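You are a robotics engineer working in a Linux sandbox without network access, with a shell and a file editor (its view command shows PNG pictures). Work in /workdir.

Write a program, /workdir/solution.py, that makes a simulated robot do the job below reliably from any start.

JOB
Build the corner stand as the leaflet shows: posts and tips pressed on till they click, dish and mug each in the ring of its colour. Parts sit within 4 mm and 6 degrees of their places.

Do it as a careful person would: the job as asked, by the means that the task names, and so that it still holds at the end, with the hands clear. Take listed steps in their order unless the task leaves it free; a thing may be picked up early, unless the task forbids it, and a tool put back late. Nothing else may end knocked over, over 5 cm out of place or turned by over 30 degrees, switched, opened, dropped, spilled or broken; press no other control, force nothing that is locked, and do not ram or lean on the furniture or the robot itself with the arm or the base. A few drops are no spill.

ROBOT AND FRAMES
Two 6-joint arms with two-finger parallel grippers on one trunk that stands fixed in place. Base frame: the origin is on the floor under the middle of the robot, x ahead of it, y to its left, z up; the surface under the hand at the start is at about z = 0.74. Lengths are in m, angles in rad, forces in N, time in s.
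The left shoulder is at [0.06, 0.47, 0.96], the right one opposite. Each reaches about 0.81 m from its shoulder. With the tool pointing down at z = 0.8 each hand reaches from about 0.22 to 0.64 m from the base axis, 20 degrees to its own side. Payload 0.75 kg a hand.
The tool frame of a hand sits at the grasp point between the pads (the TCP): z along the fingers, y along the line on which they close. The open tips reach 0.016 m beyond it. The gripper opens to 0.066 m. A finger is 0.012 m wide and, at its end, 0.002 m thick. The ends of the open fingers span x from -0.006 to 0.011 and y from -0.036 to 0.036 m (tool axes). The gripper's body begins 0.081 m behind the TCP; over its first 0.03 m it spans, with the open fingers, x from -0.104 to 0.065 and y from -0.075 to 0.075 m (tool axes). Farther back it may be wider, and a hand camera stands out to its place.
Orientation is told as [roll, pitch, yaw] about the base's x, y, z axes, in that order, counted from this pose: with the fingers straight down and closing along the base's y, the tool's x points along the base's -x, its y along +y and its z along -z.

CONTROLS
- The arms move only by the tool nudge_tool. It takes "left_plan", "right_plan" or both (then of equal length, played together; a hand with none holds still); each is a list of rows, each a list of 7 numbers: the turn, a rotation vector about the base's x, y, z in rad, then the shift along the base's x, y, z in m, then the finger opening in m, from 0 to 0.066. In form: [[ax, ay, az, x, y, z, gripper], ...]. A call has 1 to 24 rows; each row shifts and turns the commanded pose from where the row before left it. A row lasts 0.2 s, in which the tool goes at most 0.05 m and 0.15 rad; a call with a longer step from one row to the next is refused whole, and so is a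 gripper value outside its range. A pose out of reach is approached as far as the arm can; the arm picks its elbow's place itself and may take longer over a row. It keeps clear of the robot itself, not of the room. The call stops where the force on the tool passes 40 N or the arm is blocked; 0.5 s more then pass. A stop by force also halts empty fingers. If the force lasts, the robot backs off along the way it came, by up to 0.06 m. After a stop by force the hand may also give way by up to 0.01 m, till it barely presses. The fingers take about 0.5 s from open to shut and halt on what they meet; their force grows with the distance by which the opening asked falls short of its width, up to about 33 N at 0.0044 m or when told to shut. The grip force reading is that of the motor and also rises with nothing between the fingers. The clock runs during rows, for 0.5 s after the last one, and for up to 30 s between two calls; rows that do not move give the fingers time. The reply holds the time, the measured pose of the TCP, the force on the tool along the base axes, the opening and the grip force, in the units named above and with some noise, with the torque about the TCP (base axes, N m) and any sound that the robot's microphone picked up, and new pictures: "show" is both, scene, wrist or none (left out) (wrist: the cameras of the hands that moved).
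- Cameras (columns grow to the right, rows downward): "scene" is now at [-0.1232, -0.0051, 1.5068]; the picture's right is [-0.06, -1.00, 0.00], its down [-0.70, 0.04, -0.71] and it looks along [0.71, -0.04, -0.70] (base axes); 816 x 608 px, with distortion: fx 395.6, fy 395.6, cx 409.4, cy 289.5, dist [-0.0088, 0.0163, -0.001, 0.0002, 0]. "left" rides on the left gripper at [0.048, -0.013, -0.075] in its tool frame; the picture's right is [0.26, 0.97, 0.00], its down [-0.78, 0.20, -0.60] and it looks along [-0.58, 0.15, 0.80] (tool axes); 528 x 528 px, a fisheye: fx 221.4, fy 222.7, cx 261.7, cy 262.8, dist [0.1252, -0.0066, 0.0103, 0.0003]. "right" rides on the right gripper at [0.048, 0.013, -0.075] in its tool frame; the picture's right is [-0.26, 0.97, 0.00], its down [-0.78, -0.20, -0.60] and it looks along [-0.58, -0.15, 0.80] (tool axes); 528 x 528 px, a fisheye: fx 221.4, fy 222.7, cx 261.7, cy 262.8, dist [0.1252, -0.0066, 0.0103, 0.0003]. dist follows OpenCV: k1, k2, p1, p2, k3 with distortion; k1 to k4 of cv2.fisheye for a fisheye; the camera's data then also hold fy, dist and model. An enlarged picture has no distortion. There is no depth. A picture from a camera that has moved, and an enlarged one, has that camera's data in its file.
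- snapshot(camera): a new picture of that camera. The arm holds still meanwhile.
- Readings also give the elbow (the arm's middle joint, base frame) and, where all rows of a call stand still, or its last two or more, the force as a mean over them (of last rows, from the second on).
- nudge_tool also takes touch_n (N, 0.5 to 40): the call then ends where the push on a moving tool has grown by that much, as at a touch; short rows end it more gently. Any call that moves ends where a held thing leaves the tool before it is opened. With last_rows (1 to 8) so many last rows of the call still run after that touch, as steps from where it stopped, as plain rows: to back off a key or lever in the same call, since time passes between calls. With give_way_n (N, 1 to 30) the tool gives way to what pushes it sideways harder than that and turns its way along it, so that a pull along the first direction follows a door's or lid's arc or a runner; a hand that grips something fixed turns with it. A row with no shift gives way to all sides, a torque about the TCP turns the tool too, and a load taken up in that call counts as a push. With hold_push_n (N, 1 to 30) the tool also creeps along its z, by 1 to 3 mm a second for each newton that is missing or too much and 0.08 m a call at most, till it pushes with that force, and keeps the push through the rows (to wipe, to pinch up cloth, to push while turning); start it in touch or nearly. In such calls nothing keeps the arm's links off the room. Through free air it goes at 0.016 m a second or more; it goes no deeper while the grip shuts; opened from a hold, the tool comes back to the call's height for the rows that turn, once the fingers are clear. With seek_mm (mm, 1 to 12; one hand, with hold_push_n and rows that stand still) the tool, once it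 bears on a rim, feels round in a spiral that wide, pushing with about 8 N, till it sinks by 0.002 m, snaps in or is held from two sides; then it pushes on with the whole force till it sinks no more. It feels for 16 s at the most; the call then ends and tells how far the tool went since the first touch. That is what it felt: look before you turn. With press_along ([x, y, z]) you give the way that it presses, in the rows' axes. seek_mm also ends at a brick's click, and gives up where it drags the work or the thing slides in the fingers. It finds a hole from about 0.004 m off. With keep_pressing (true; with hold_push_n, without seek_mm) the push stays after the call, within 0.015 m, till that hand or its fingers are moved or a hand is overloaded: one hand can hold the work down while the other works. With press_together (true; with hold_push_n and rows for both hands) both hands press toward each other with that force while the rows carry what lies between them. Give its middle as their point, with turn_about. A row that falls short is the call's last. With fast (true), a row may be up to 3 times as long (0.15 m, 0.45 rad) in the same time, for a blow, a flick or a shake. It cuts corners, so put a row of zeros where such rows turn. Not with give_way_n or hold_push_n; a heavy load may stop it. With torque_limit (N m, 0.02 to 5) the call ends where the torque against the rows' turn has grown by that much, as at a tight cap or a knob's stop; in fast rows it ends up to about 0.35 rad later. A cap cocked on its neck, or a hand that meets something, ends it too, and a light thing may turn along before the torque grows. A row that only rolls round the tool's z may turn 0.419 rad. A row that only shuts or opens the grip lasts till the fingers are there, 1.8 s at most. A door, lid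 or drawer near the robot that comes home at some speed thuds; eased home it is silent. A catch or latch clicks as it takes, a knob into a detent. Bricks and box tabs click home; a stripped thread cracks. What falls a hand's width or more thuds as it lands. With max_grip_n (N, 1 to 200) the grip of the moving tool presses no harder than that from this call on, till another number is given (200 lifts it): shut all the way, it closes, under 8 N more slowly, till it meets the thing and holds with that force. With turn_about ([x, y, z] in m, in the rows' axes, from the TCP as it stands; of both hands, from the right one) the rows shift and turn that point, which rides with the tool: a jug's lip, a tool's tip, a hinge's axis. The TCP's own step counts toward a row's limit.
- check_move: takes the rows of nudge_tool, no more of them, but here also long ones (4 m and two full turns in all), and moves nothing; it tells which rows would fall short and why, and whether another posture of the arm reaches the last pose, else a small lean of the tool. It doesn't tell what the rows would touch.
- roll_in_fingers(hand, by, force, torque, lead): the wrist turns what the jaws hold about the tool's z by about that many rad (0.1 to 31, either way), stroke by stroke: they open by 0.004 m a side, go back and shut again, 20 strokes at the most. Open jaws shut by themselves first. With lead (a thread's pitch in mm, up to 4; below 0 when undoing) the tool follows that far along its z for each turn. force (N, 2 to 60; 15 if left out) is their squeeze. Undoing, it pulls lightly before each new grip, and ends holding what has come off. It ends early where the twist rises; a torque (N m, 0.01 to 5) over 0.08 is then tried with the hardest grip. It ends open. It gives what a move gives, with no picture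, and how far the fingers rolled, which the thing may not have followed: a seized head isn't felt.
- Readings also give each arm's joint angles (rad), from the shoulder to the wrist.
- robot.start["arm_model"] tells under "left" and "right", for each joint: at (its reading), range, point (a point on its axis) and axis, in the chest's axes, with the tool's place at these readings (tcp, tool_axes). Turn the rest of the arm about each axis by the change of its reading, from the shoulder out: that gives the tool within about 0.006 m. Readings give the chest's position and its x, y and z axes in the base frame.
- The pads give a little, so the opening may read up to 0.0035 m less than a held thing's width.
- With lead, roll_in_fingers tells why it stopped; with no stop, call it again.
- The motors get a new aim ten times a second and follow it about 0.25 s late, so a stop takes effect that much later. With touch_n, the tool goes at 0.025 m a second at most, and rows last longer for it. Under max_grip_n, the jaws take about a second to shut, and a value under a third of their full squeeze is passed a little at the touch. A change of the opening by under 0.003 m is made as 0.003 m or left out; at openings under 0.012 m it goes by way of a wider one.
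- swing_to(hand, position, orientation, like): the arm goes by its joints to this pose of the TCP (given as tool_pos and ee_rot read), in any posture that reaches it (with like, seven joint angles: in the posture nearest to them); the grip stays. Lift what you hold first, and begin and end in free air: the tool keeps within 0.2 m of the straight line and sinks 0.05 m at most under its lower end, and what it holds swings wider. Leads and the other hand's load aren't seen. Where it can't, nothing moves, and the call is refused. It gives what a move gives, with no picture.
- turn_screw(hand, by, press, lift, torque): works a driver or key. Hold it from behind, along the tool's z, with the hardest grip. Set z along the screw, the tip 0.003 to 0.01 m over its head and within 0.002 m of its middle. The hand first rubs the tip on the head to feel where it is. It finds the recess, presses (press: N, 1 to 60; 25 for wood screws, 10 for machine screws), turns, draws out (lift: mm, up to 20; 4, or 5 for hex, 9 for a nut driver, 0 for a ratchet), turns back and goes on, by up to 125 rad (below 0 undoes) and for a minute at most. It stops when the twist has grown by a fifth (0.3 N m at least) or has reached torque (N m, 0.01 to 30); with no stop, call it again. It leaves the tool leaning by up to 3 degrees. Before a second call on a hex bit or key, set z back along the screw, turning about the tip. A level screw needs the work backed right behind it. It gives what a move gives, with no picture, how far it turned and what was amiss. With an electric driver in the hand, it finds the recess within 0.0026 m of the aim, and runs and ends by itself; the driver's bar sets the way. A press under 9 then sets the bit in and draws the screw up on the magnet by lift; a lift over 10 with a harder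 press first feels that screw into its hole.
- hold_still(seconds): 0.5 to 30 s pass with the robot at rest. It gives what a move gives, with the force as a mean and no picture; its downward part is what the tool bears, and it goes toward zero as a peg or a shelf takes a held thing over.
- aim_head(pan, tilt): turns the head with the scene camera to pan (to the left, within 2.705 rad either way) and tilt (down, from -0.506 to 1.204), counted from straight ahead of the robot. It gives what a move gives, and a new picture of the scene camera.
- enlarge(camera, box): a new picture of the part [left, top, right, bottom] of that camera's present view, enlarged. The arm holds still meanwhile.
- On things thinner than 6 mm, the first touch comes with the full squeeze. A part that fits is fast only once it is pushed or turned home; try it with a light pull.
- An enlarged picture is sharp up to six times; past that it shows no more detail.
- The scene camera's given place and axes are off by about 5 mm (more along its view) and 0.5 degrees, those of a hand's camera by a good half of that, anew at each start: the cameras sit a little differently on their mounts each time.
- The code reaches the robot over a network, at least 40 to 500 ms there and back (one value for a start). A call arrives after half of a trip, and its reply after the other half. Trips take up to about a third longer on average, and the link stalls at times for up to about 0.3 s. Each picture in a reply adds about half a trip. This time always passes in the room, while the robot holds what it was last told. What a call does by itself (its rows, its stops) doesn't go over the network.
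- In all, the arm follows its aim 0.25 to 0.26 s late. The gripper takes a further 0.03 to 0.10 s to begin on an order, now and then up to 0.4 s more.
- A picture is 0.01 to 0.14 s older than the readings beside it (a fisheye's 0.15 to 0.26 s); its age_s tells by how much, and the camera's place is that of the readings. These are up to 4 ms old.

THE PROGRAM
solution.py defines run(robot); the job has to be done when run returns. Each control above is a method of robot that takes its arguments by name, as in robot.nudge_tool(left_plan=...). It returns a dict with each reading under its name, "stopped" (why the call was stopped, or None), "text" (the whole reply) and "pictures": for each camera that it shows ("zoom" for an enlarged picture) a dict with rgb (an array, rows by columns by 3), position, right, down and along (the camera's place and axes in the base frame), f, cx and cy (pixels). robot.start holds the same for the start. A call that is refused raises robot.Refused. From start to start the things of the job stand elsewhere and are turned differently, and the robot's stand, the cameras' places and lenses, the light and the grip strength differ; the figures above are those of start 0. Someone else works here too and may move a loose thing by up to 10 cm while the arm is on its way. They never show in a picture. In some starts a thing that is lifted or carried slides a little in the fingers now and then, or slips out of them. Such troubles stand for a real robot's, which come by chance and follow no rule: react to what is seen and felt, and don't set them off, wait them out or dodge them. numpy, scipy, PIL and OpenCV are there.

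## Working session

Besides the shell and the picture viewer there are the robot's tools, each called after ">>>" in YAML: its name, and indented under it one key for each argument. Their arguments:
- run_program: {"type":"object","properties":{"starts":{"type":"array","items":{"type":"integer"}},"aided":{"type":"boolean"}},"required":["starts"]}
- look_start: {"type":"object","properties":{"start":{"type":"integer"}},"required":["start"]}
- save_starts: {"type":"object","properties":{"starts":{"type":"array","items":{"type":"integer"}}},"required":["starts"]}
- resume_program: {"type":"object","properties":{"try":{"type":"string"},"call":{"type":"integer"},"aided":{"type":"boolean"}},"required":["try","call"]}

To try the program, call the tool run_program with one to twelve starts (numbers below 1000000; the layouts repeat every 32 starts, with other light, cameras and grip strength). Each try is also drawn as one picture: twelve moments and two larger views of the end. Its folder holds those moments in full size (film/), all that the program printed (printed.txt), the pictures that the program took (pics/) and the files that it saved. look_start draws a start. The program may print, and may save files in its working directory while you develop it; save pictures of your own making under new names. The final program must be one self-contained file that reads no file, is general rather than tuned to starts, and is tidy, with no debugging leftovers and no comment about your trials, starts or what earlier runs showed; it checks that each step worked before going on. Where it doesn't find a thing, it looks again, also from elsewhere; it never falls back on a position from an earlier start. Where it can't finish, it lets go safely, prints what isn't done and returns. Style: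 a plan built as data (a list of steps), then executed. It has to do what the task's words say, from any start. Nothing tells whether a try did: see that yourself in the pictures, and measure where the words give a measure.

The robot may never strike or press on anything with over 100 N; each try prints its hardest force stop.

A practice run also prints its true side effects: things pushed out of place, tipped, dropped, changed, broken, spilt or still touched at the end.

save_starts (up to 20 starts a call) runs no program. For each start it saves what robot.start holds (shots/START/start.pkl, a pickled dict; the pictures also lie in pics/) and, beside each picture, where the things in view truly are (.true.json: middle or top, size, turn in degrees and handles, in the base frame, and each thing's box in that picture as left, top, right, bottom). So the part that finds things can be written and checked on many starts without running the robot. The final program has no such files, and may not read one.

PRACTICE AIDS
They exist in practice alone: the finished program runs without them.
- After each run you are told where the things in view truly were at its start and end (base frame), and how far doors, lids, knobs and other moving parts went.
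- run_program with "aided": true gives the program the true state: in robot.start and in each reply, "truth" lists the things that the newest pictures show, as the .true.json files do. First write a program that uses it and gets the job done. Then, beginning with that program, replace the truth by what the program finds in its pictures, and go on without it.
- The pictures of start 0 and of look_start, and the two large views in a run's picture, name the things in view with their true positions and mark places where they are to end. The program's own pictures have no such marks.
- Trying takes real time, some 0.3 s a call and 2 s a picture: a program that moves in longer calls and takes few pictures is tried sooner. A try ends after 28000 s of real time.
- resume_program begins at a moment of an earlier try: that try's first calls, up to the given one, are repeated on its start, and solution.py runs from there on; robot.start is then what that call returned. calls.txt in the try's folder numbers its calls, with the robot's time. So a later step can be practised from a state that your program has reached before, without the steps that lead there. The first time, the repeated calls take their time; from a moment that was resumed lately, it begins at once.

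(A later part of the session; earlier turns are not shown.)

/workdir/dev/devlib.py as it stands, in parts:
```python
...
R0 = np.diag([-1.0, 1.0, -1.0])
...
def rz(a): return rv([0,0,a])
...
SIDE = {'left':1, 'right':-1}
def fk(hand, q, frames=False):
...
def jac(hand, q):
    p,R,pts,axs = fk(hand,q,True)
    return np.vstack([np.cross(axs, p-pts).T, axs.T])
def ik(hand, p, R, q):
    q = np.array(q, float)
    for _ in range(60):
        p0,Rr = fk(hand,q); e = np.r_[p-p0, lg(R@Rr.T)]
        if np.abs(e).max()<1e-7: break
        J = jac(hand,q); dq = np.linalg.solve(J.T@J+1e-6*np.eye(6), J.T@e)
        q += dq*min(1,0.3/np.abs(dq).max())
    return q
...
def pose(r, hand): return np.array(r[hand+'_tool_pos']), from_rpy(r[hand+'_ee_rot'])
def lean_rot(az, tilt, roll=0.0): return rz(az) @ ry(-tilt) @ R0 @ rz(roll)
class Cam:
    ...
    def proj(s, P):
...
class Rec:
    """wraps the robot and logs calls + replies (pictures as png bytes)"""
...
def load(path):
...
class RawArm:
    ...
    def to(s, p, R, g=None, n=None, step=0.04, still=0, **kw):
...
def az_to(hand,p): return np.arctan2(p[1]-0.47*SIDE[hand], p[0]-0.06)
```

View /workdir/pics/t.png

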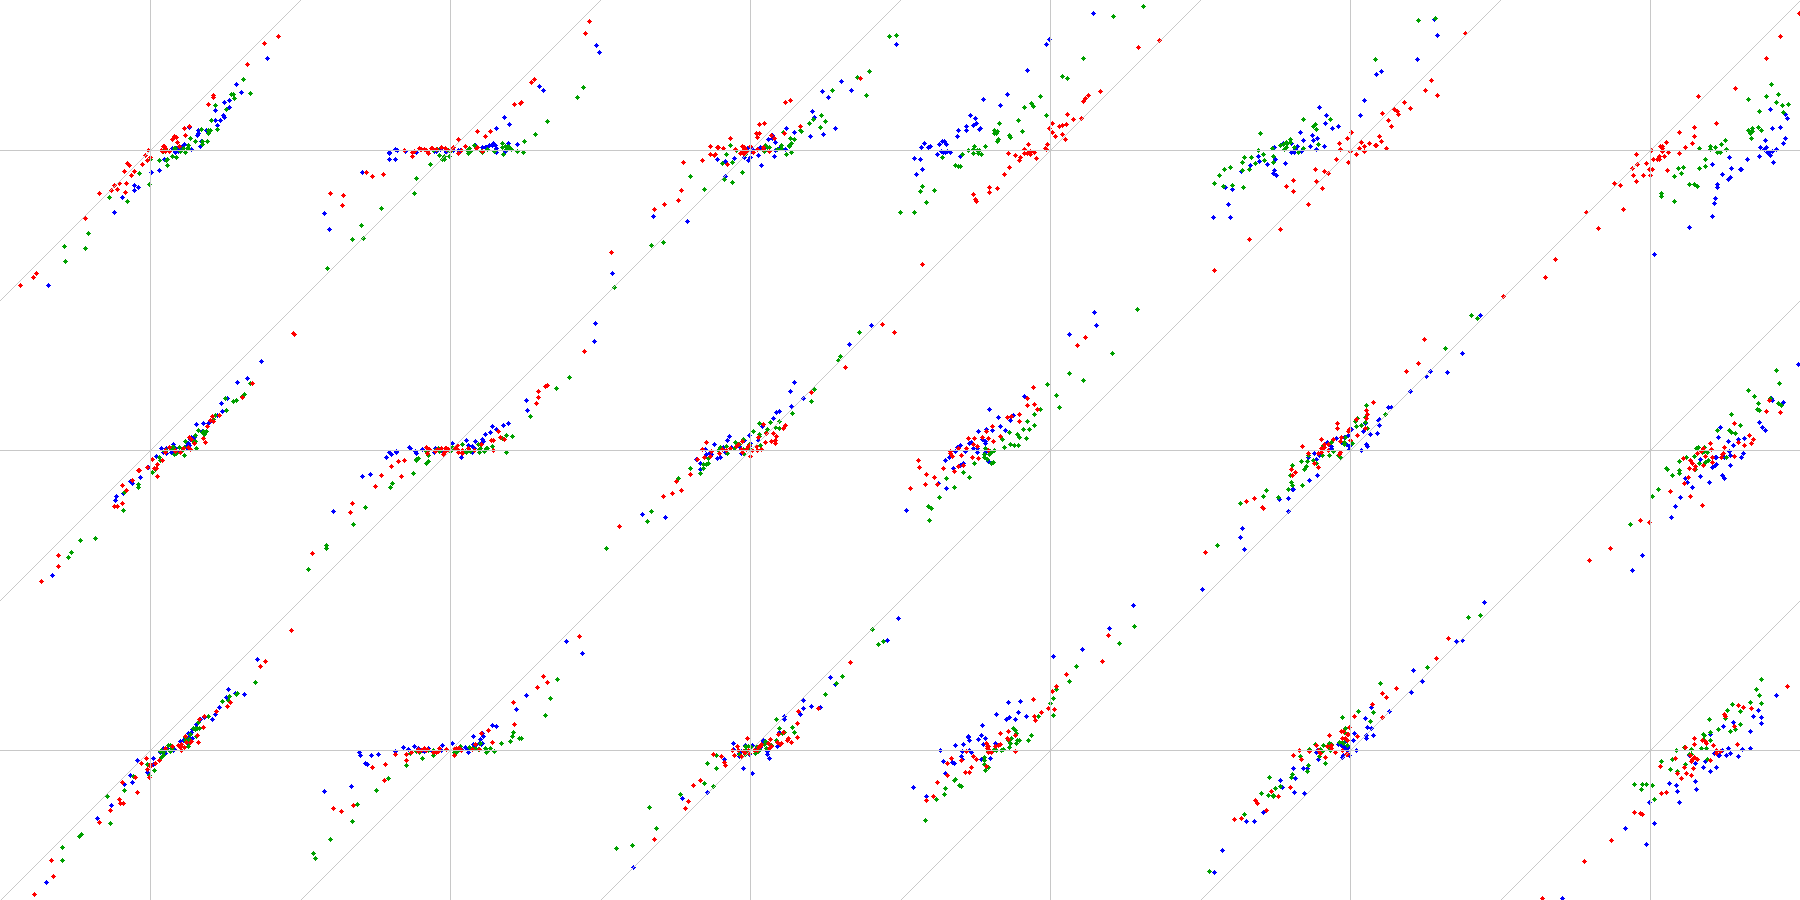

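```bash
cd /workdir/dev; cat > t2.py <<'EOF'
from devlib import *
import cv2
from scipy.optimize import least_squares
W=np.full((3*300,6*300,3),255,np.uint8)
for i,s in enumerate((0,4,9)):
    D=pickle.load(open(f'../runs/006_start{s}/fric.pkl','rb'))
    st=pickle.load(open(f'../shots/{s}/start.pkl','rb'))
    for g in range(3):
        d=D[45*g:45*g+45]; h=d[0][0]
        p0,Rs=pose(st,h)
        qc0,q0,qc,q=[np.array([x[k] for x in d]) for k in (1,2,3,4)]
        def fix(qq,dp):
            p,R=fk(h,qq); return ik(h,p+dp,R@Rs.T@R0,qq)
        qc=np.array([fix(x,0) for x in qc])
        e=qc-q; dq=q-q0; u=qc-q0
        out=[]; mid=[]
        for j in range(6):
            up=dq[:,j]>0.004; dn=dq[:,j]<-0.004
            out.append('%5.1f(%3.1f) %5.1f(%3.1f)'%(e[up,j].mean()*1e3,e[up,j].std()*1e3,e[dn,j].mean()*1e3,e[dn,j].std()*1e3)); mid.append((e[up,j].mean()+e[dn,j].mean())/2)
        print(s,g,' | '.join(out), jac(h,q[0])@np.array(mid)*1e3)
        if s==0 and g==0:
            for k in range(24): print('   ',(u[k]*1e3).round(1),(dq[k]*1e3).round(1),(e[k]*1e3).round(1), ((jac(h,q[k])@e[k])*1e3).round(1))
EOF
python3 t2.py
```

```text
0 0   4.6(2.1)   2.7(1.8) |   6.2(3.4) -23.2(2.8) |  23.1(5.0)  11.1(6.7) |  -8.0(2.7) -13.8(4.5) | -34.0(4.6) -40.9(4.4) |  16.0(4.5)  16.2(4.0) [  1.0603  -1.9083   1.8379 -18.8476 -22.131    6.7885]
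    [ 15.8 -46.  -19.  -52.  -16.5  48.2] [ 13.1 -26.6 -22.  -36.1  11.4  25.9] [  2.8 -19.3   3.  -15.9 -27.9  22.3] [  3.5  -2.7  12.3 -28.5 -34.2  11.6]
    [  7.  -10.1   4.7   1.5 -14.8   2.5] [ 7.4 -0.7 -3.7  7.  16.4 -4.8] [ -0.4  -9.4   8.4  -5.5 -31.2   7.3] [  3.1  -1.8   5.  -21.9 -23.8   5.1]
    [  5.3 -16.9  12.  -10.9 -25.3   8.2] [ 1.8 -0.7  0.6 -0.7  7.1 -2.4] [  3.6 -16.2  11.4 -10.2 -32.4  10.6] [  1.6  -2.5   7.7 -23.4 -29.4   2.6]
    [-40.1  -2.4   4.5 -10.3 -65.1   1.8] [-45.1  -0.   -8.7  -0.5 -22.5 -17.8] [  4.9  -2.4  13.2  -9.8 -42.6  19.6] [  1.9  -3.7   0.5 -22.  -22.9   9.1]
    [  9.6  -7.1  33.2   9.  -35.3  25.9] [ 4.9 -0.2  4.4 14.8  3.  11.7] [  4.7  -6.9  28.8  -5.8 -38.3  14.2] [ -1.8  -0.7  -3.5 -12.1 -10.9   6.5]
    [  7.7  -8.7  23.   -2.1 -37.9  11.1] [ 0.2  0.1  0.9  7.9  0.1 -6.4] [  7.5  -8.8  22.1 -10.  -37.9  17.5] [ -1.2  -2.5   0.1 -15.9 -18.5   5.6]
    [ 18.3  44.7  97.5  -9.  -54.5 -19. ] [ 11.6  32.5  75.    2.7  -7.3 -34.8] [  6.7  12.2  22.5 -11.7 -47.2  15.7] [ -0.5  -2.1 -10.8  -5.  -12.2   4. ]
    [ 10.6   5.7  18.4   4.4 -58.3  20.1] [  1.3   0.7   3.4  16.9 -22.6  -4.2] [  9.2   5.   15.  -12.5 -35.8  24.4] [ -1.   -3.3  -5.1  -9.2 -12.1   9.2]
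    [  2.5  10.3  19.4 -16.9 -29.5  17.5] [ 0.6 -0.   4.7 -3.3  0.2  0.3] [  1.9  10.4  14.7 -13.6 -29.7  17.3] [ 0.9  0.5 -8.4  1.2 -7.   9.3]
    [-10.3 -62.1 -33.7  21.9 -58.8 -10.3] [-12.6 -40.3 -41.3  26.6 -18.2 -25.8] [  2.3 -21.8   7.5  -4.7 -40.5  15.5] [  3.7  -3.9  13.2 -39.1 -37.5  12. ]
    [ -1.5 -33.9  -8.6  -1.  -48.9  22. ] [ -3.1  -7.4 -23.9   4.6  -3.9  10.6] [  1.6 -26.5  15.3  -5.6 -45.   11.4] [  2.9  -2.4  13.6 -38.1 -40.6   9.3]
    [ -3.2 -19.5  13.2 -12.2 -43.1  18.6] [-6.7 -0.6  0.2  2.2 -8.6  0. ] [  3.5 -18.9  12.9 -14.4 -34.5  18.5] [  2.   -1.5   9.1 -23.7 -31.9  10. ]
    [ 23.   65.8  37.3 -53.3   8.9 103.8] [ 22.   56.6  19.6 -43.8  38.   90.6] [  1.    9.3  17.6  -9.5 -29.1  13.1] [ 0.3  0.9 -9.   1.1 -3.8  7.9]
    [ 19.    7.6  28.  -10.  -28.1  24.8] [16.   1.4  5.9 -0.7 11.5  7.4] [  3.    6.2  22.1  -9.3 -39.5  17.5] [ 0.  -0.4 -8.1 -6.6 -8.9 10.2]
    [  1.7  10.   25.6  -2.3 -45.8  21. ] [ 0.4  0.3  7.  11.4 -6.9 -0.9] [  1.4   9.6  18.5 -13.7 -38.9  21.9] [  1.6   0.2  -8.7  -4.4 -10.   14.5]
    [ 33.6   8.6 -43.   23.    2.2   3.9] [ 30.5   2.2 -46.5  35.1  30.3 -16.2] [  3.1   6.4   3.4 -12.1 -28.1  20.1] [  2.7  -2.6  -2.5 -10.3 -14.2  12.7]
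    [-10.9  25.4  18.9   0.8 -28.6   9.2] [-11.8  19.7   1.1   7.2   1.3  -6.1] [  0.9   5.6  17.8  -6.3 -29.9  15.4] [ 0.5  0.6 -7.2 -3.7 -4.1 13. ]
    [  5.7  12.4  14.2  -5.9 -31.   22.4] [ 1.5 10.7 -2.6 -2.2  3.9 13.6] [  4.2   1.7  16.8  -3.7 -34.9   8.8] [ -0.2  -1.9  -4.2 -10.9 -11.6   4.9]
    [-76.2 -46.8  62.2 -98.5 -56.8 -84. ] [ -82.9  -21.3   34.3  -76.6  -13.2 -101.8] [  6.7 -25.6  27.9 -21.9 -43.5  17.9] [  0.4  -1.2   7.4 -17.6 -39.4   1.2]
    [ 16.8 -25.   44.5 -39.6 -29.3   0.9] [  9.8  -3.   19.7 -19.2   3.3 -22.3] [  7.1 -22.   24.8 -20.4 -32.6  23.2] [ -0.8  -0.7   5.6 -13.1 -28.7   5.6]
    [  4.5 -23.1  32.1 -19.3 -36.3  18.8] [ 0.4 -3.3 11.  -2.7 -1.  -0.8] [  4.1 -19.8  21.2 -16.5 -35.3  19.6] [  0.9  -0.9   5.9 -17.5 -30.3   6.6]
    [ 81.6 -70.2 -50.4  26.4 -60.8  94.7] [ 77.7 -44.4 -71.1  36.7 -12.5  75.6] [  3.8 -25.8  20.7 -10.3 -48.3  19.1] [  1.8  -2.8  11.2 -38.3 -37.   10.4]
    [ 16.2 -23.5  12.4 -14.4 -35.7  24.9] [ 8.1  0.  -3.6  0.8 -0.4  2.2] [  8.1 -23.6  16.  -15.2 -35.3  22.7] [ -0.3  -3.2  10.5 -28.9 -31.5   7.6]
    [ 15.5 -25.7  16.7 -13.7 -29.5  17.1] [ 9.7 -0.9 -5.1  1.2 14.1  0.7] [  5.7 -24.8  21.9 -14.9 -43.6  16.4] [  0.7  -2.2   9.6 -29.9 -36.    5. ]
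0 1   3.9(2.4)   0.3(3.2) |  15.4(2.0)  -9.0(3.3) |  22.1(4.2)   8.4(4.5) |  -4.6(3.1)  -9.8(2.5) | -35.8(5.5) -44.5(4.2) |  15.8(4.0)   9.8(4.1) [  2.4834  -1.0649  -5.4497  -6.8248 -21.435    8.7643]
0 2   2.1(1.3)  -1.0(2.2) |  -0.2(1.6) -25.1(4.1) |  11.1(5.6)   0.8(4.1) |   2.4(2.3)  -2.2(3.1) | -13.3(3.8) -19.2(4.6) |   3.5(4.5)   1.0(4.1) [  1.0006   1.0923   4.5261  14.8718 -17.434   -1.8543]
4 0   4.3(1.8)   1.5(1.6) |   4.6(2.0) -23.6(1.8) |   6.5(3.0)  -2.8(4.7) |  -6.7(2.9)  -8.3(5.0) | -16.2(3.2) -20.8(3.0) |  10.8(6.2)  11.3(4.0) [  1.5931  -2.505    6.3725 -17.3865 -19.719    4.1528]
4 1   5.5(1.3)   2.4(1.7) |   9.8(0.9) -13.2(2.1) |   7.6(2.4)  -3.9(2.4) |  -3.1(2.7)  -7.5(3.2) | -16.4(2.8) -22.7(3.6) |  12.0(4.2)   7.7(2.9) [  2.3796  -2.3744   0.0181  -7.2704 -18.432    3.9678]
4 2   2.6(1.3)  -1.8(2.2) |   7.2(1.1) -17.0(2.3) |  10.4(3.6)  -4.7(2.4) |   0.4(2.9)  -5.5(3.8) | -19.0(3.1) -23.9(3.5) |   9.9(3.4)   5.4(4.1) [  2.7795   1.8079   2.3905  14.0751 -18.5349  -6.6712]
9 0   2.6(2.0)   0.9(2.1) |   1.5(2.7) -29.3(4.1) |  16.6(3.0)  11.5(6.3) |  -2.8(4.4)  -9.4(3.6) | -20.8(3.2) -27.6(3.4) |   8.2(4.9)   7.2(3.6) [  0.3023  -0.6331   4.7362 -15.7696 -18.2896   2.6397]
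9 1   2.6(1.6)  -1.0(2.8) |  10.9(3.4) -16.9(1.4) |  14.5(3.3)   2.9(3.8) |  -1.8(2.5)  -5.0(2.3) | -20.9(3.7) -25.4(3.3) |   8.4(4.3)   4.3(3.4) [  1.6652  -0.7701  -1.2847  -7.4439 -15.902    4.6577]
9 2   3.6(1.8)   1.1(2.5) |   1.6(2.6) -21.1(3.5) |  17.2(2.4)   7.1(1.6) |  -1.6(3.9)  -7.8(3.4) | -22.2(3.1) -29.5(3.7) |   9.0(4.6)   7.3(2.9) [  1.0164   1.0567   1.6766  12.6152 -19.7292  -4.5595]
```

```bash
cd /workdir
cat > solution.py <<'EOF'
import sys; sys.path.insert(0,'/workdir/dev')
from devlib import *
def run(robot):
    robot = Rec(robot)
    arms={h:RawArm(robot,h) for h in ('left','right')}
    def park(h):
        p=[0.3,0.42*SIDE[h],1.05]; arms[h].to(p,lean_rot(az_to(h,p),0))
    park('left'); park('right')
    sc=Cam(robot.snapshot(camera='scene')['pictures']['scene'])
    def zoom(cam,c,P,w):
        u=c.proj(np.array(P)); H=w*(608/816 if cam=='scene' else 1)
        r=robot.enlarge(camera=cam,box=[int(u[0]-w),int(u[1]-H),int(u[0]+w),int(u[1]+H)])
        print(robot.n,cam,P,r['text'],{k:v for k,v in r['pictures']['zoom'].items() if k!='rgb'})
    for P in ([0.444,-0.011,0.756],[0.342,0.22,0.759],[0.512,0.22,0.758],[0.43,-0.26,0.79],[0.6,-0.25,0.77],[0.33,-0.26,0.756]):
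        zoom('scene',sc,P,66)
    def look(h,p,t,targets):
        r=arms[h].to(p,lean_rot(az_to(h,p),t),still=2,show='wrist'); c=Cam(r['pictures'][h]); print(robot.n,'wrist')
        for P,w in targets: zoom(h,c,P,w)
    look('left',[0.47,-0.02,0.83],0.5,[([0.46,-0.01,0.76],130),([0.509,-0.05,0.765],44)])
    look('left',[0.45,0.1,0.9],0.2,[])
    look('left',[0.38,0.23,0.83],0.0,[([0.35,0.225,0.76],140)])
    look('left',[0.55,0.23,0.83],0.0,[([0.52,0.225,0.76],140)])
    look('left',[0.50,0.23,0.81],0.6,[([0.52,0.225,0.76],140),([0.566,0.168,0.765],44)])
    arms['left'].to([0.5,0.23,0.95],arms['left'].R)
    park('left')
    look('right',[0.36,-0.27,0.90],0.5,[([0.40,-0.26,0.80],120)])
    look('right',[0.27,-0.28,0.80],0.3,[([0.283,-0.27,0.756],44)])
    look('right',[0.27,-0.28,0.95],0.3,[])
    look('right',[0.60,-0.24,0.91],0.3,[([0.545,-0.211,0.757],70),([0.668,-0.289,0.777],70)])
EOF
```

```text
(no output)
```

>>> run_program:
  starts: [0]

```text
start 0: the program crashed; ended at 29 s after 29 calls; force stops 0; side effects: none; picture: runs/007_start0/film.png
truly, at the start (base frame, m): marble stand base middle [0.444, -0.011, 0.756], turned -78.0 degrees; soap shelf middle [0.342, 0.22, 0.759], turned -90.0 degrees; mug shelf middle [0.512, 0.22, 0.758], turned -90.0 degrees; round soap dish middle [0.545, -0.211, 0.757], turned -87.0 degrees; tooth mug middle [0.668, -0.289, 0.777], turned -143.0 degrees; bamboo post middle [0.462, -0.203, 0.792], turned -87.0 degrees; bamboo post middle [0.465, -0.258, 0.792], turned -87.0 degrees; bamboo post middle [0.467, -0.313, 0.792], turned -87.0 degrees; bamboo post middle [0.397, -0.206, 0.792], turned -87.0 degrees; bamboo post middle [0.4, -0.261, 0.792], turned -87.0 degrees; bamboo post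 middle [0.403, -0.316, 0.792], turned -87.0 degrees; post tip middle [0.283, -0.27, 0.756], turned -163.0 degrees; post tip middle [0.359, -0.204, 0.756], turned 147.0 degrees; post tip middle [0.364, -0.324, 0.756], turned 146.0 degrees; black shelf tray middle [0.427, 0.22, 0.745], turned -90.0 degrees; black post tray middle [0.43, -0.26, 0.747], turned -87.0 degrees
truly, at the end (base frame, m): marble stand base middle [0.444, -0.011, 0.756], turned -78.0 degrees; soap shelf middle [0.342, 0.22, 0.759], turned -90.0 degrees; mug shelf middle [0.512, 0.22, 0.758], turned -90.0 degrees; round soap dish middle [0.545, -0.211, 0.757], turned -87.0 degrees; tooth mug middle [0.668, -0.289, 0.777], turned -143.0 degrees; bamboo post middle [0.462, -0.203, 0.792], turned -87.0 degrees; bamboo post middle [0.465, -0.258, 0.792], turned -87.0 degrees; bamboo post middle [0.467, -0.313, 0.792], turned -87.0 degrees; bamboo post middle [0.397, -0.206, 0.792], turned -87.0 degrees; bamboo post middle [0.4, -0.261, 0.792], turned -87.0 degrees; bamboo post middle [0.403, -0.316, 0.792], turned -87.0 degrees; post tip middle [0.283, -0.27, 0.756], turned -163.0 degrees; post tip middle [0.359, -0.204, 0.756], turned 147.0 degrees; post tip middle [0.364, -0.324, 0.756], turned 146.0 degrees; black post tray middle [0.43, -0.26, 0.747], turned -87.0 degrees; corner stand leaflet middle [0.745, 0.005, 0.873], turned -85.0 degrees
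0.0194]), 'down': array([ 0.7983, -0.1487,  0.5836]), 'along': array([ 0.5692, -0.1304, -0.8119]), 'f': 272.6, 'cx': 300.9, 'cy': 473.2, 'age_s': 0.243}
18 wrist
19 left [0.52, 0.225, 0.76] 1.37 times; it has an f, cx and cy of its own {'position': array([0.4186, 0.2619, 0.8448]), 'right': array([ 0.2852,  0.9453, -0.1585]), 'down': array([0.3935, 0.0353, 0.9186]), 'along': array([ 0.874 , -0.3245, -0.3618]), 'f': 303.7, 'cx': 235.3, 'cy': 402.5, 'age_s': 0.226}
20 left [0.566, 0.168, 0.765] 5.72 times; it has an f, cx and cy of its own {'position': array([0.4186, 0.2619, 0.8448]), 'right': array([ 0.2852,  0.9453, -0.1585]), 'down': array([0.3935, 0.0353, 0.9186]), 'along': array([ 0.874 , -0.3245, -0.3618]), 'f': 1266.1, 'cx': 503.0, 'cy': 395.3, 'age_s': 0.25}
23 wrist
24 right [0.4, -0.26, 0.8] 1.60 times; it has an f, cx and cy of its own {'position': array([ 0.2851, -0.3035,  0.9448]), 'right': array([-0.3454,  0.9295,  0.1292]), 'down': array([0.4423, 0.0398, 0.896 ]), 'along': array([ 0.8277,  0.3666, -0.4249]), 'f': 353.9, 'cx': 322.0, 'cy': 484.9, 'age_s': 0.218}
25 wrist
26 right [0.283, -0.27, 0.756] 5.65 times; it has an f, cx and cy of its own {'position': array([ 0.2095, -0.3162,  0.8631]), 'right': array([-0.4691,  0.8795,  0.0804]), 'down': array([0.5512, 0.2204, 0.8048]), 'along': array([ 0.69  ,  0.4218, -0.5881]), 'f': 1250.6, 'cx': 292.5, 'cy': 611.0, 'age_s': 0.204}
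27 wrist
28 wrist
Traceback (most recent call last):
  File "solution.py", line 29, in run
    look('right',[0.60,-0.24,0.91],0.3,[([0.545,-0.211,0.757],70),([0.668,-0.289,0.777],70)])
    ~~~~^^^^^^^^^^^^^^^^^^^^^^^^^^^^^^^^^^^^^^^^^^^^^^^^^^^^^^^^^^^^^^^^^^^^^^^^^^^^^^^^^^^^^
  File "solution.py", line 18, in look
    for P,w in targets: zoom(h,c,P,w)
                        ~~~~^^^^^^^^^
  File "solution.py", line 12, in zoom
    r=robot.enlarge(camera=cam,box=[int(u[0]-w),int(u[1]-H),int(u[0]+w),int(u[1]+H)])
  File "/workdir/dev/devlib.py", line 88, in call
    r=getattr(s._r,name)(**kw); s.n+=1; s._put(name,kw,r); return r
Refused: -9 is not a number from 0 to 528
```

```bash
cd /workdir; cat > dev/mont.py <<'EOF'
import sys,cv2,numpy as np
sys.path.insert(0,'/workdir/dev')
from devlib import load
def mont(ims,cols,size,out='/workdir/pics/t.png',labels=None):
    rows=(len(ims)+cols-1)//cols; W=np.zeros((rows*size[1],cols*size[0],3),np.uint8)
    for k,im in enumerate(ims):
        s=min(size[0]/im.shape[1],size[1]/im.shape[0]); im=cv2.resize(im,None,fx=s,fy=s,interpolation=cv2.INTER_AREA if s<1 else cv2.INTER_CUBIC)[:size[1],:size[0]]
        im=np.ascontiguousarray(im)
        if labels: cv2.putText(im,str(labels[k]),(4,16),0,0.5,(255,0,255),1,cv2.LINE_AA)
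        W[(k//cols)*size[1]:(k//cols)*size[1]+im.shape[0],(k%cols)*size[0]:(k%cols)*size[0]+im.shape[1]]=im
    cv2.imwrite(out,W[...,::-1])
if __name__=='__main__':
    L=load(sys.argv[1]+'/log.pkl'); cols=int(sys.argv[2]); sz=int(sys.argv[3]); ims=[];lab=[]
    for i in map(int,sys.argv[4:]):
        for k,v in L[i][2]['pictures'].items(): ims.append(v['rgb']); lab.append(f'{i} {k}')
    mont(ims,cols,(sz,sz),labels=lab)
EOF
python3 dev/mont.py runs/007_start0 3 528 10 11 12 15 19 20 23 24 26
```

```text
(no output)
```

View /workdir/pics/t.png

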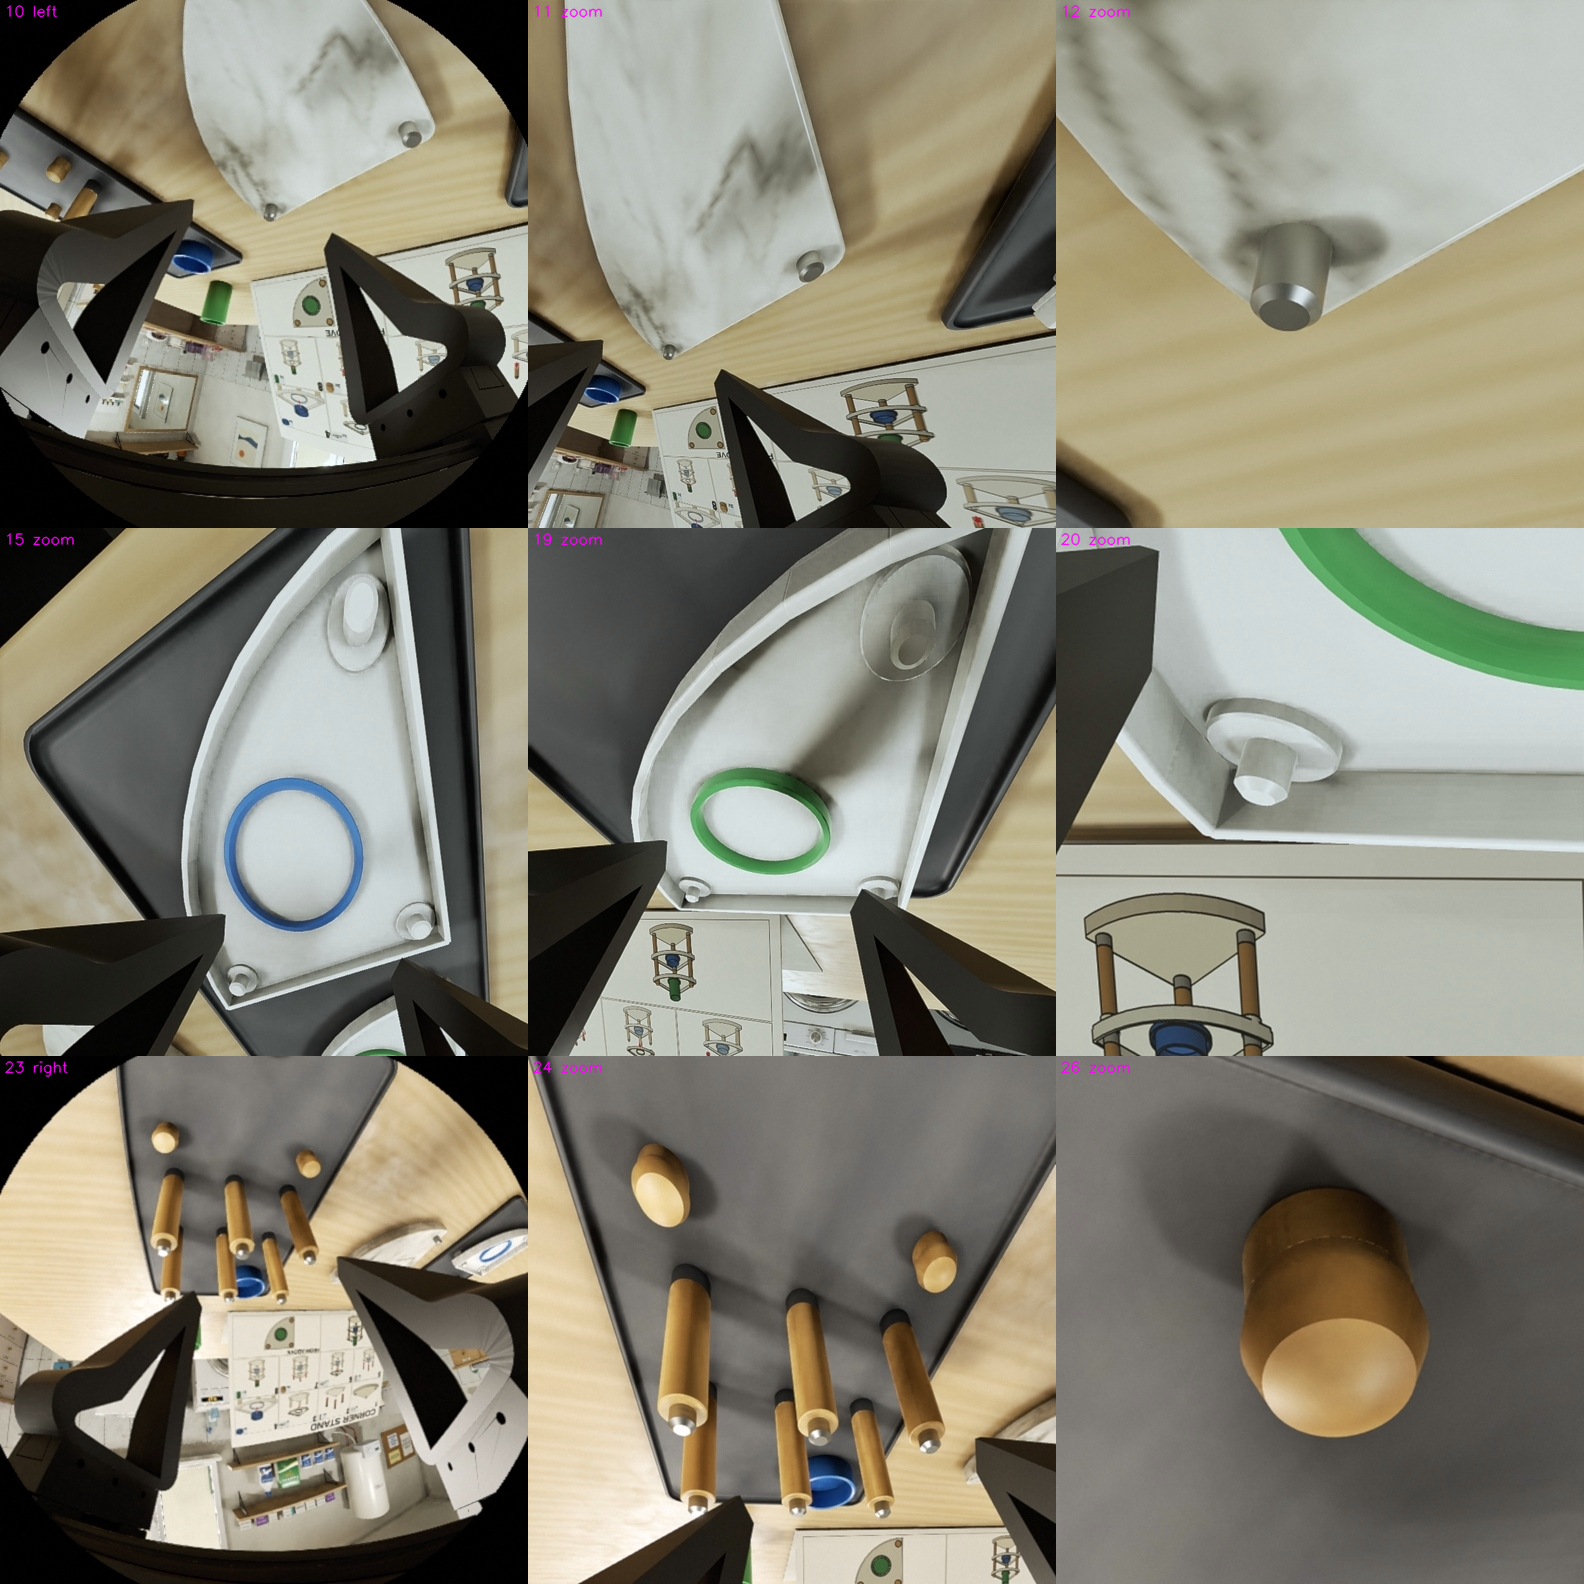

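```bash
cd /workdir/dev; cat > t3.py <<'EOF'
from mont import *
from devlib import *
L=load('../runs/007_start0/log.pkl')
def rect(c,cen,yaw,z,half=0.08,n=640):
    g=(np.arange(n)+0.5)/n*2*half-half
    X,Y=np.meshgrid(g,-g); P=np.stack([X,Y,0*X],-1)@rz(np.radians(yaw)).T+[cen[0],cen[1],z]
    uv=c.proj(P).astype(np.float32); im=cv2.remap(c.rgb,uv[...,0],uv[...,1],cv2.INTER_CUBIC)
    o=im.copy()
    for k in range(0,n,40): cv2.line(o,(k,0),(k,n),(255,0,0),1); cv2.line(o,(0,k),(n,k),(255,0,0),1)
    return cv2.addWeighted(im,0.8,o,0.2,0)
Z=lambda i:Cam(L[i][2]['pictures']['zoom'])
mont([rect(Z(4),(0.444,-0.011),-78,0.76),rect(Z(5),(0.342,0.22),-90,0.768),rect(Z(6),(0.512,0.22),-90,0.768)],3,(640,640))
EOF
python3 t3.py
```

```text
(no output)
```

View /workdir/pics/t.png

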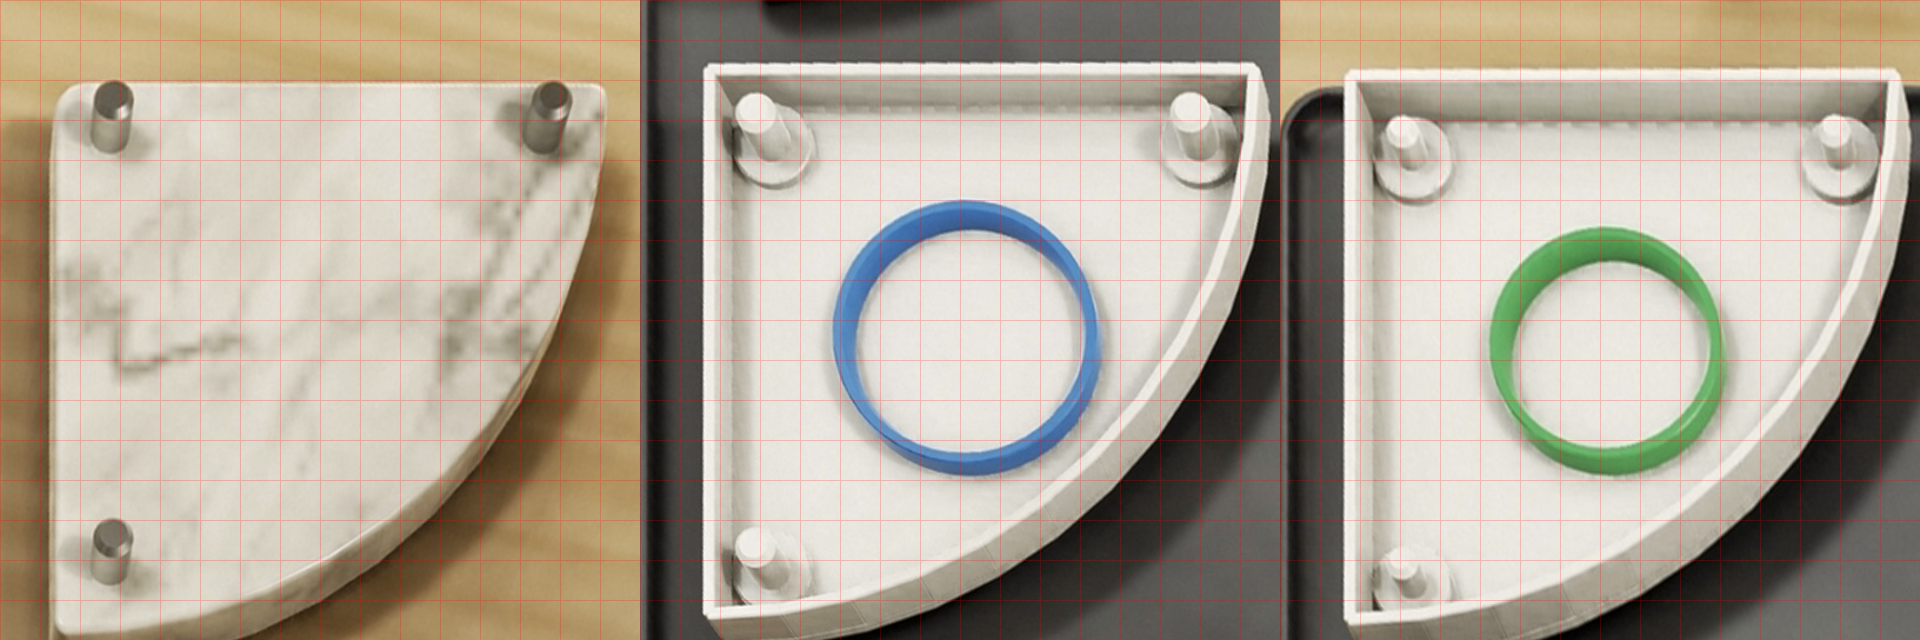

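```bash
cd /workdir; cat > solution.py <<'EOF'
import sys; sys.path.insert(0,'/workdir/dev')
from devlib import *
def run(robot):
    robot = Rec(robot)
    arms={h:RawArm(robot,h) for h in ('left','right')}
    def park(h):
        p=[0.3,0.42*SIDE[h],1.05]; arms[h].to(p,lean_rot(az_to(h,p),0))
    park('right')
    sc=Cam(robot.snapshot(camera='scene')['pictures']['scene'])
    a=arms['left']; p=np.array([0.40,0.05,1.12])
    d=p-sc.p; d/=np.linalg.norm(d)
    z=np.cross(d,[0,0,1.]); z/=np.linalg.norm(z)   # tool z to the right in the picture
    up=np.cross(z,d)
    for name,x in (('side',-up),('front',-d)):
        R=np.array([x,np.cross(z,x),z]).T
        for g in (0.066,0.018):
            r=a.to(p,R,g=g,still=4,show='wrist'); print(name,g,r['stopped'],r['left_tool_pos'],r['left_finger_gap'],r['left_joint angles'])
            pm,Rm=pose(r,'left'); u=sc.proj(pm-0.09*Rm[:,2])
            robot.enlarge(camera='scene',box=[int(u[0]-100),int(u[1]-75),int(u[0]+100),int(u[1]+75)])
EOF
```

```text
(no output)
```

>>> run_program:
  starts: [0]

```text
start 0: the program ran to its end; ended at 14 s after 10 calls; force stops 0; side effects: none; picture: runs/008_start0/film.png
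truly, at the start (base frame, m): marble stand base middle [0.444, -0.011, 0.756], turned -78.0 degrees; soap shelf middle [0.342, 0.22, 0.759], turned -90.0 degrees; mug shelf middle [0.512, 0.22, 0.758], turned -90.0 degrees; round soap dish middle [0.545, -0.211, 0.757], turned -87.0 degrees; tooth mug middle [0.668, -0.289, 0.777], turned -143.0 degrees; bamboo post middle [0.462, -0.203, 0.792], turned -87.0 degrees; bamboo post middle [0.465, -0.258, 0.792], turned -87.0 degrees; bamboo post middle [0.467, -0.313, 0.792], turned -87.0 degrees; bamboo post middle [0.397, -0.206, 0.792], turned -87.0 degrees; bamboo post middle [0.4, -0.261, 0.792], turned -87.0 degrees; bamboo post middle [0.403, -0.316, 0.792], turned -87.0 degrees; post tip middle [0.283, -0.27, 0.756], turned -163.0 degrees; post tip middle [0.359, -0.204, 0.756], turned 147.0 degrees; post tip middle [0.364, -0.324, 0.756], turned 146.0 degrees; black shelf tray middle [0.427, 0.22, 0.745], turned -90.0 degrees; black post tray middle [0.43, -0.26, 0.747], turned -87.0 degrees
truly, at the end (base frame, m): marble stand base middle [0.444, -0.011, 0.756], turned -78.0 degrees; soap shelf middle [0.342, 0.22, 0.759], turned -90.0 degrees; mug shelf middle [0.512, 0.22, 0.758], turned -90.0 degrees; round soap dish middle [0.545, -0.211, 0.757], turned -87.0 degrees; tooth mug middle [0.668, -0.289, 0.777], turned -143.0 degrees; bamboo post middle [0.462, -0.203, 0.792], turned -87.0 degrees; bamboo post middle [0.465, -0.258, 0.792], turned -87.0 degrees; bamboo post middle [0.467, -0.313, 0.792], turned -87.0 degrees; bamboo post middle [0.397, -0.206, 0.792], turned -87.0 degrees; bamboo post middle [0.4, -0.261, 0.792], turned -87.0 degrees; bamboo post middle [0.403, -0.316, 0.792], turned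 -87.0 degrees; post tip middle [0.283, -0.27, 0.756], turned -163.0 degrees; post tip middle [0.359, -0.204, 0.756], turned 147.0 degrees; post tip middle [0.364, -0.324, 0.756], turned 146.0 degrees; black post tray middle [0.43, -0.26, 0.747], turned -87.0 degrees; black shelf tray middle [0.427, 0.22, 0.745], turned -90.0 degrees
side 0.066 None [0.4005, 0.0487, 1.1254] 0.0659 [0.607, 0.19, 0.0, 1.791, 1.906, 0.937, -1.45]
side 0.018 None [0.4001, 0.0487, 1.1258] 0.0179 [0.607, 0.19, 0.0, 1.791, 1.908, 0.941, -1.456]
front 0.066 None [0.4041, 0.0492, 1.119] 0.0659 [0.609, 0.19, 0.0, 1.803, 1.915, 0.909, 0.113]
front 0.018 None [0.404, 0.0492, 1.119] 0.0179 [0.609, 0.19, 0.0, 1.803, 1.915, 0.908, 0.115]
```

```bash
cd /workdir/dev; cat > t3.py <<'EOF'
from mont import *
from devlib import *
import glob
L=load(sorted(glob.glob('../runs/*_start0'))[-1]+'/log.pkl')
ims=[]
for i,(n,kw,r) in enumerate(L):
    if n=='enlarge':
        c=Cam(r['pictures']['zoom']); p,R=pose(L[i-1][2],'left'); k=len(ims)
        gz=np.arange(-0.21,0.04,0.00025); gv=np.arange(-0.115,0.09,0.00025)
        Zz,V=np.meshgrid(gz,gv); P=p+Zz[...,None]*R[:,2]+V[...,None]*R[:,0 if k<2 else 1]
        uv=c.proj(P).astype(np.float32); im=cv2.remap(c.rgb,uv[...,0],uv[...,1],cv2.INTER_CUBIC); im=(255*(im/255)**0.55).astype(np.uint8)
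        o=im.copy()
        for a in range(-21,5):
            x=int((a*0.01+0.21)*4000); cv2.line(o,(x,0),(x,2000),(255,0,0) if a%5 else (0,0,255),1)
        for a in range(-11,9):
            y=int((a*0.01+0.115)*4000); cv2.line(o,(0,y),(2000,y),(255,0,0) if a%5 else (0,0,255),1)
        im=cv2.addWeighted(im,0.7,o,0.3,0); cv2.circle(im,(840,460),4,(255,0,255),-1)
        ims.append(im)
mont([ims[1],ims[3]],2,(1000,820))
EOF
python3 t3.py
```

```text
(no output)
```

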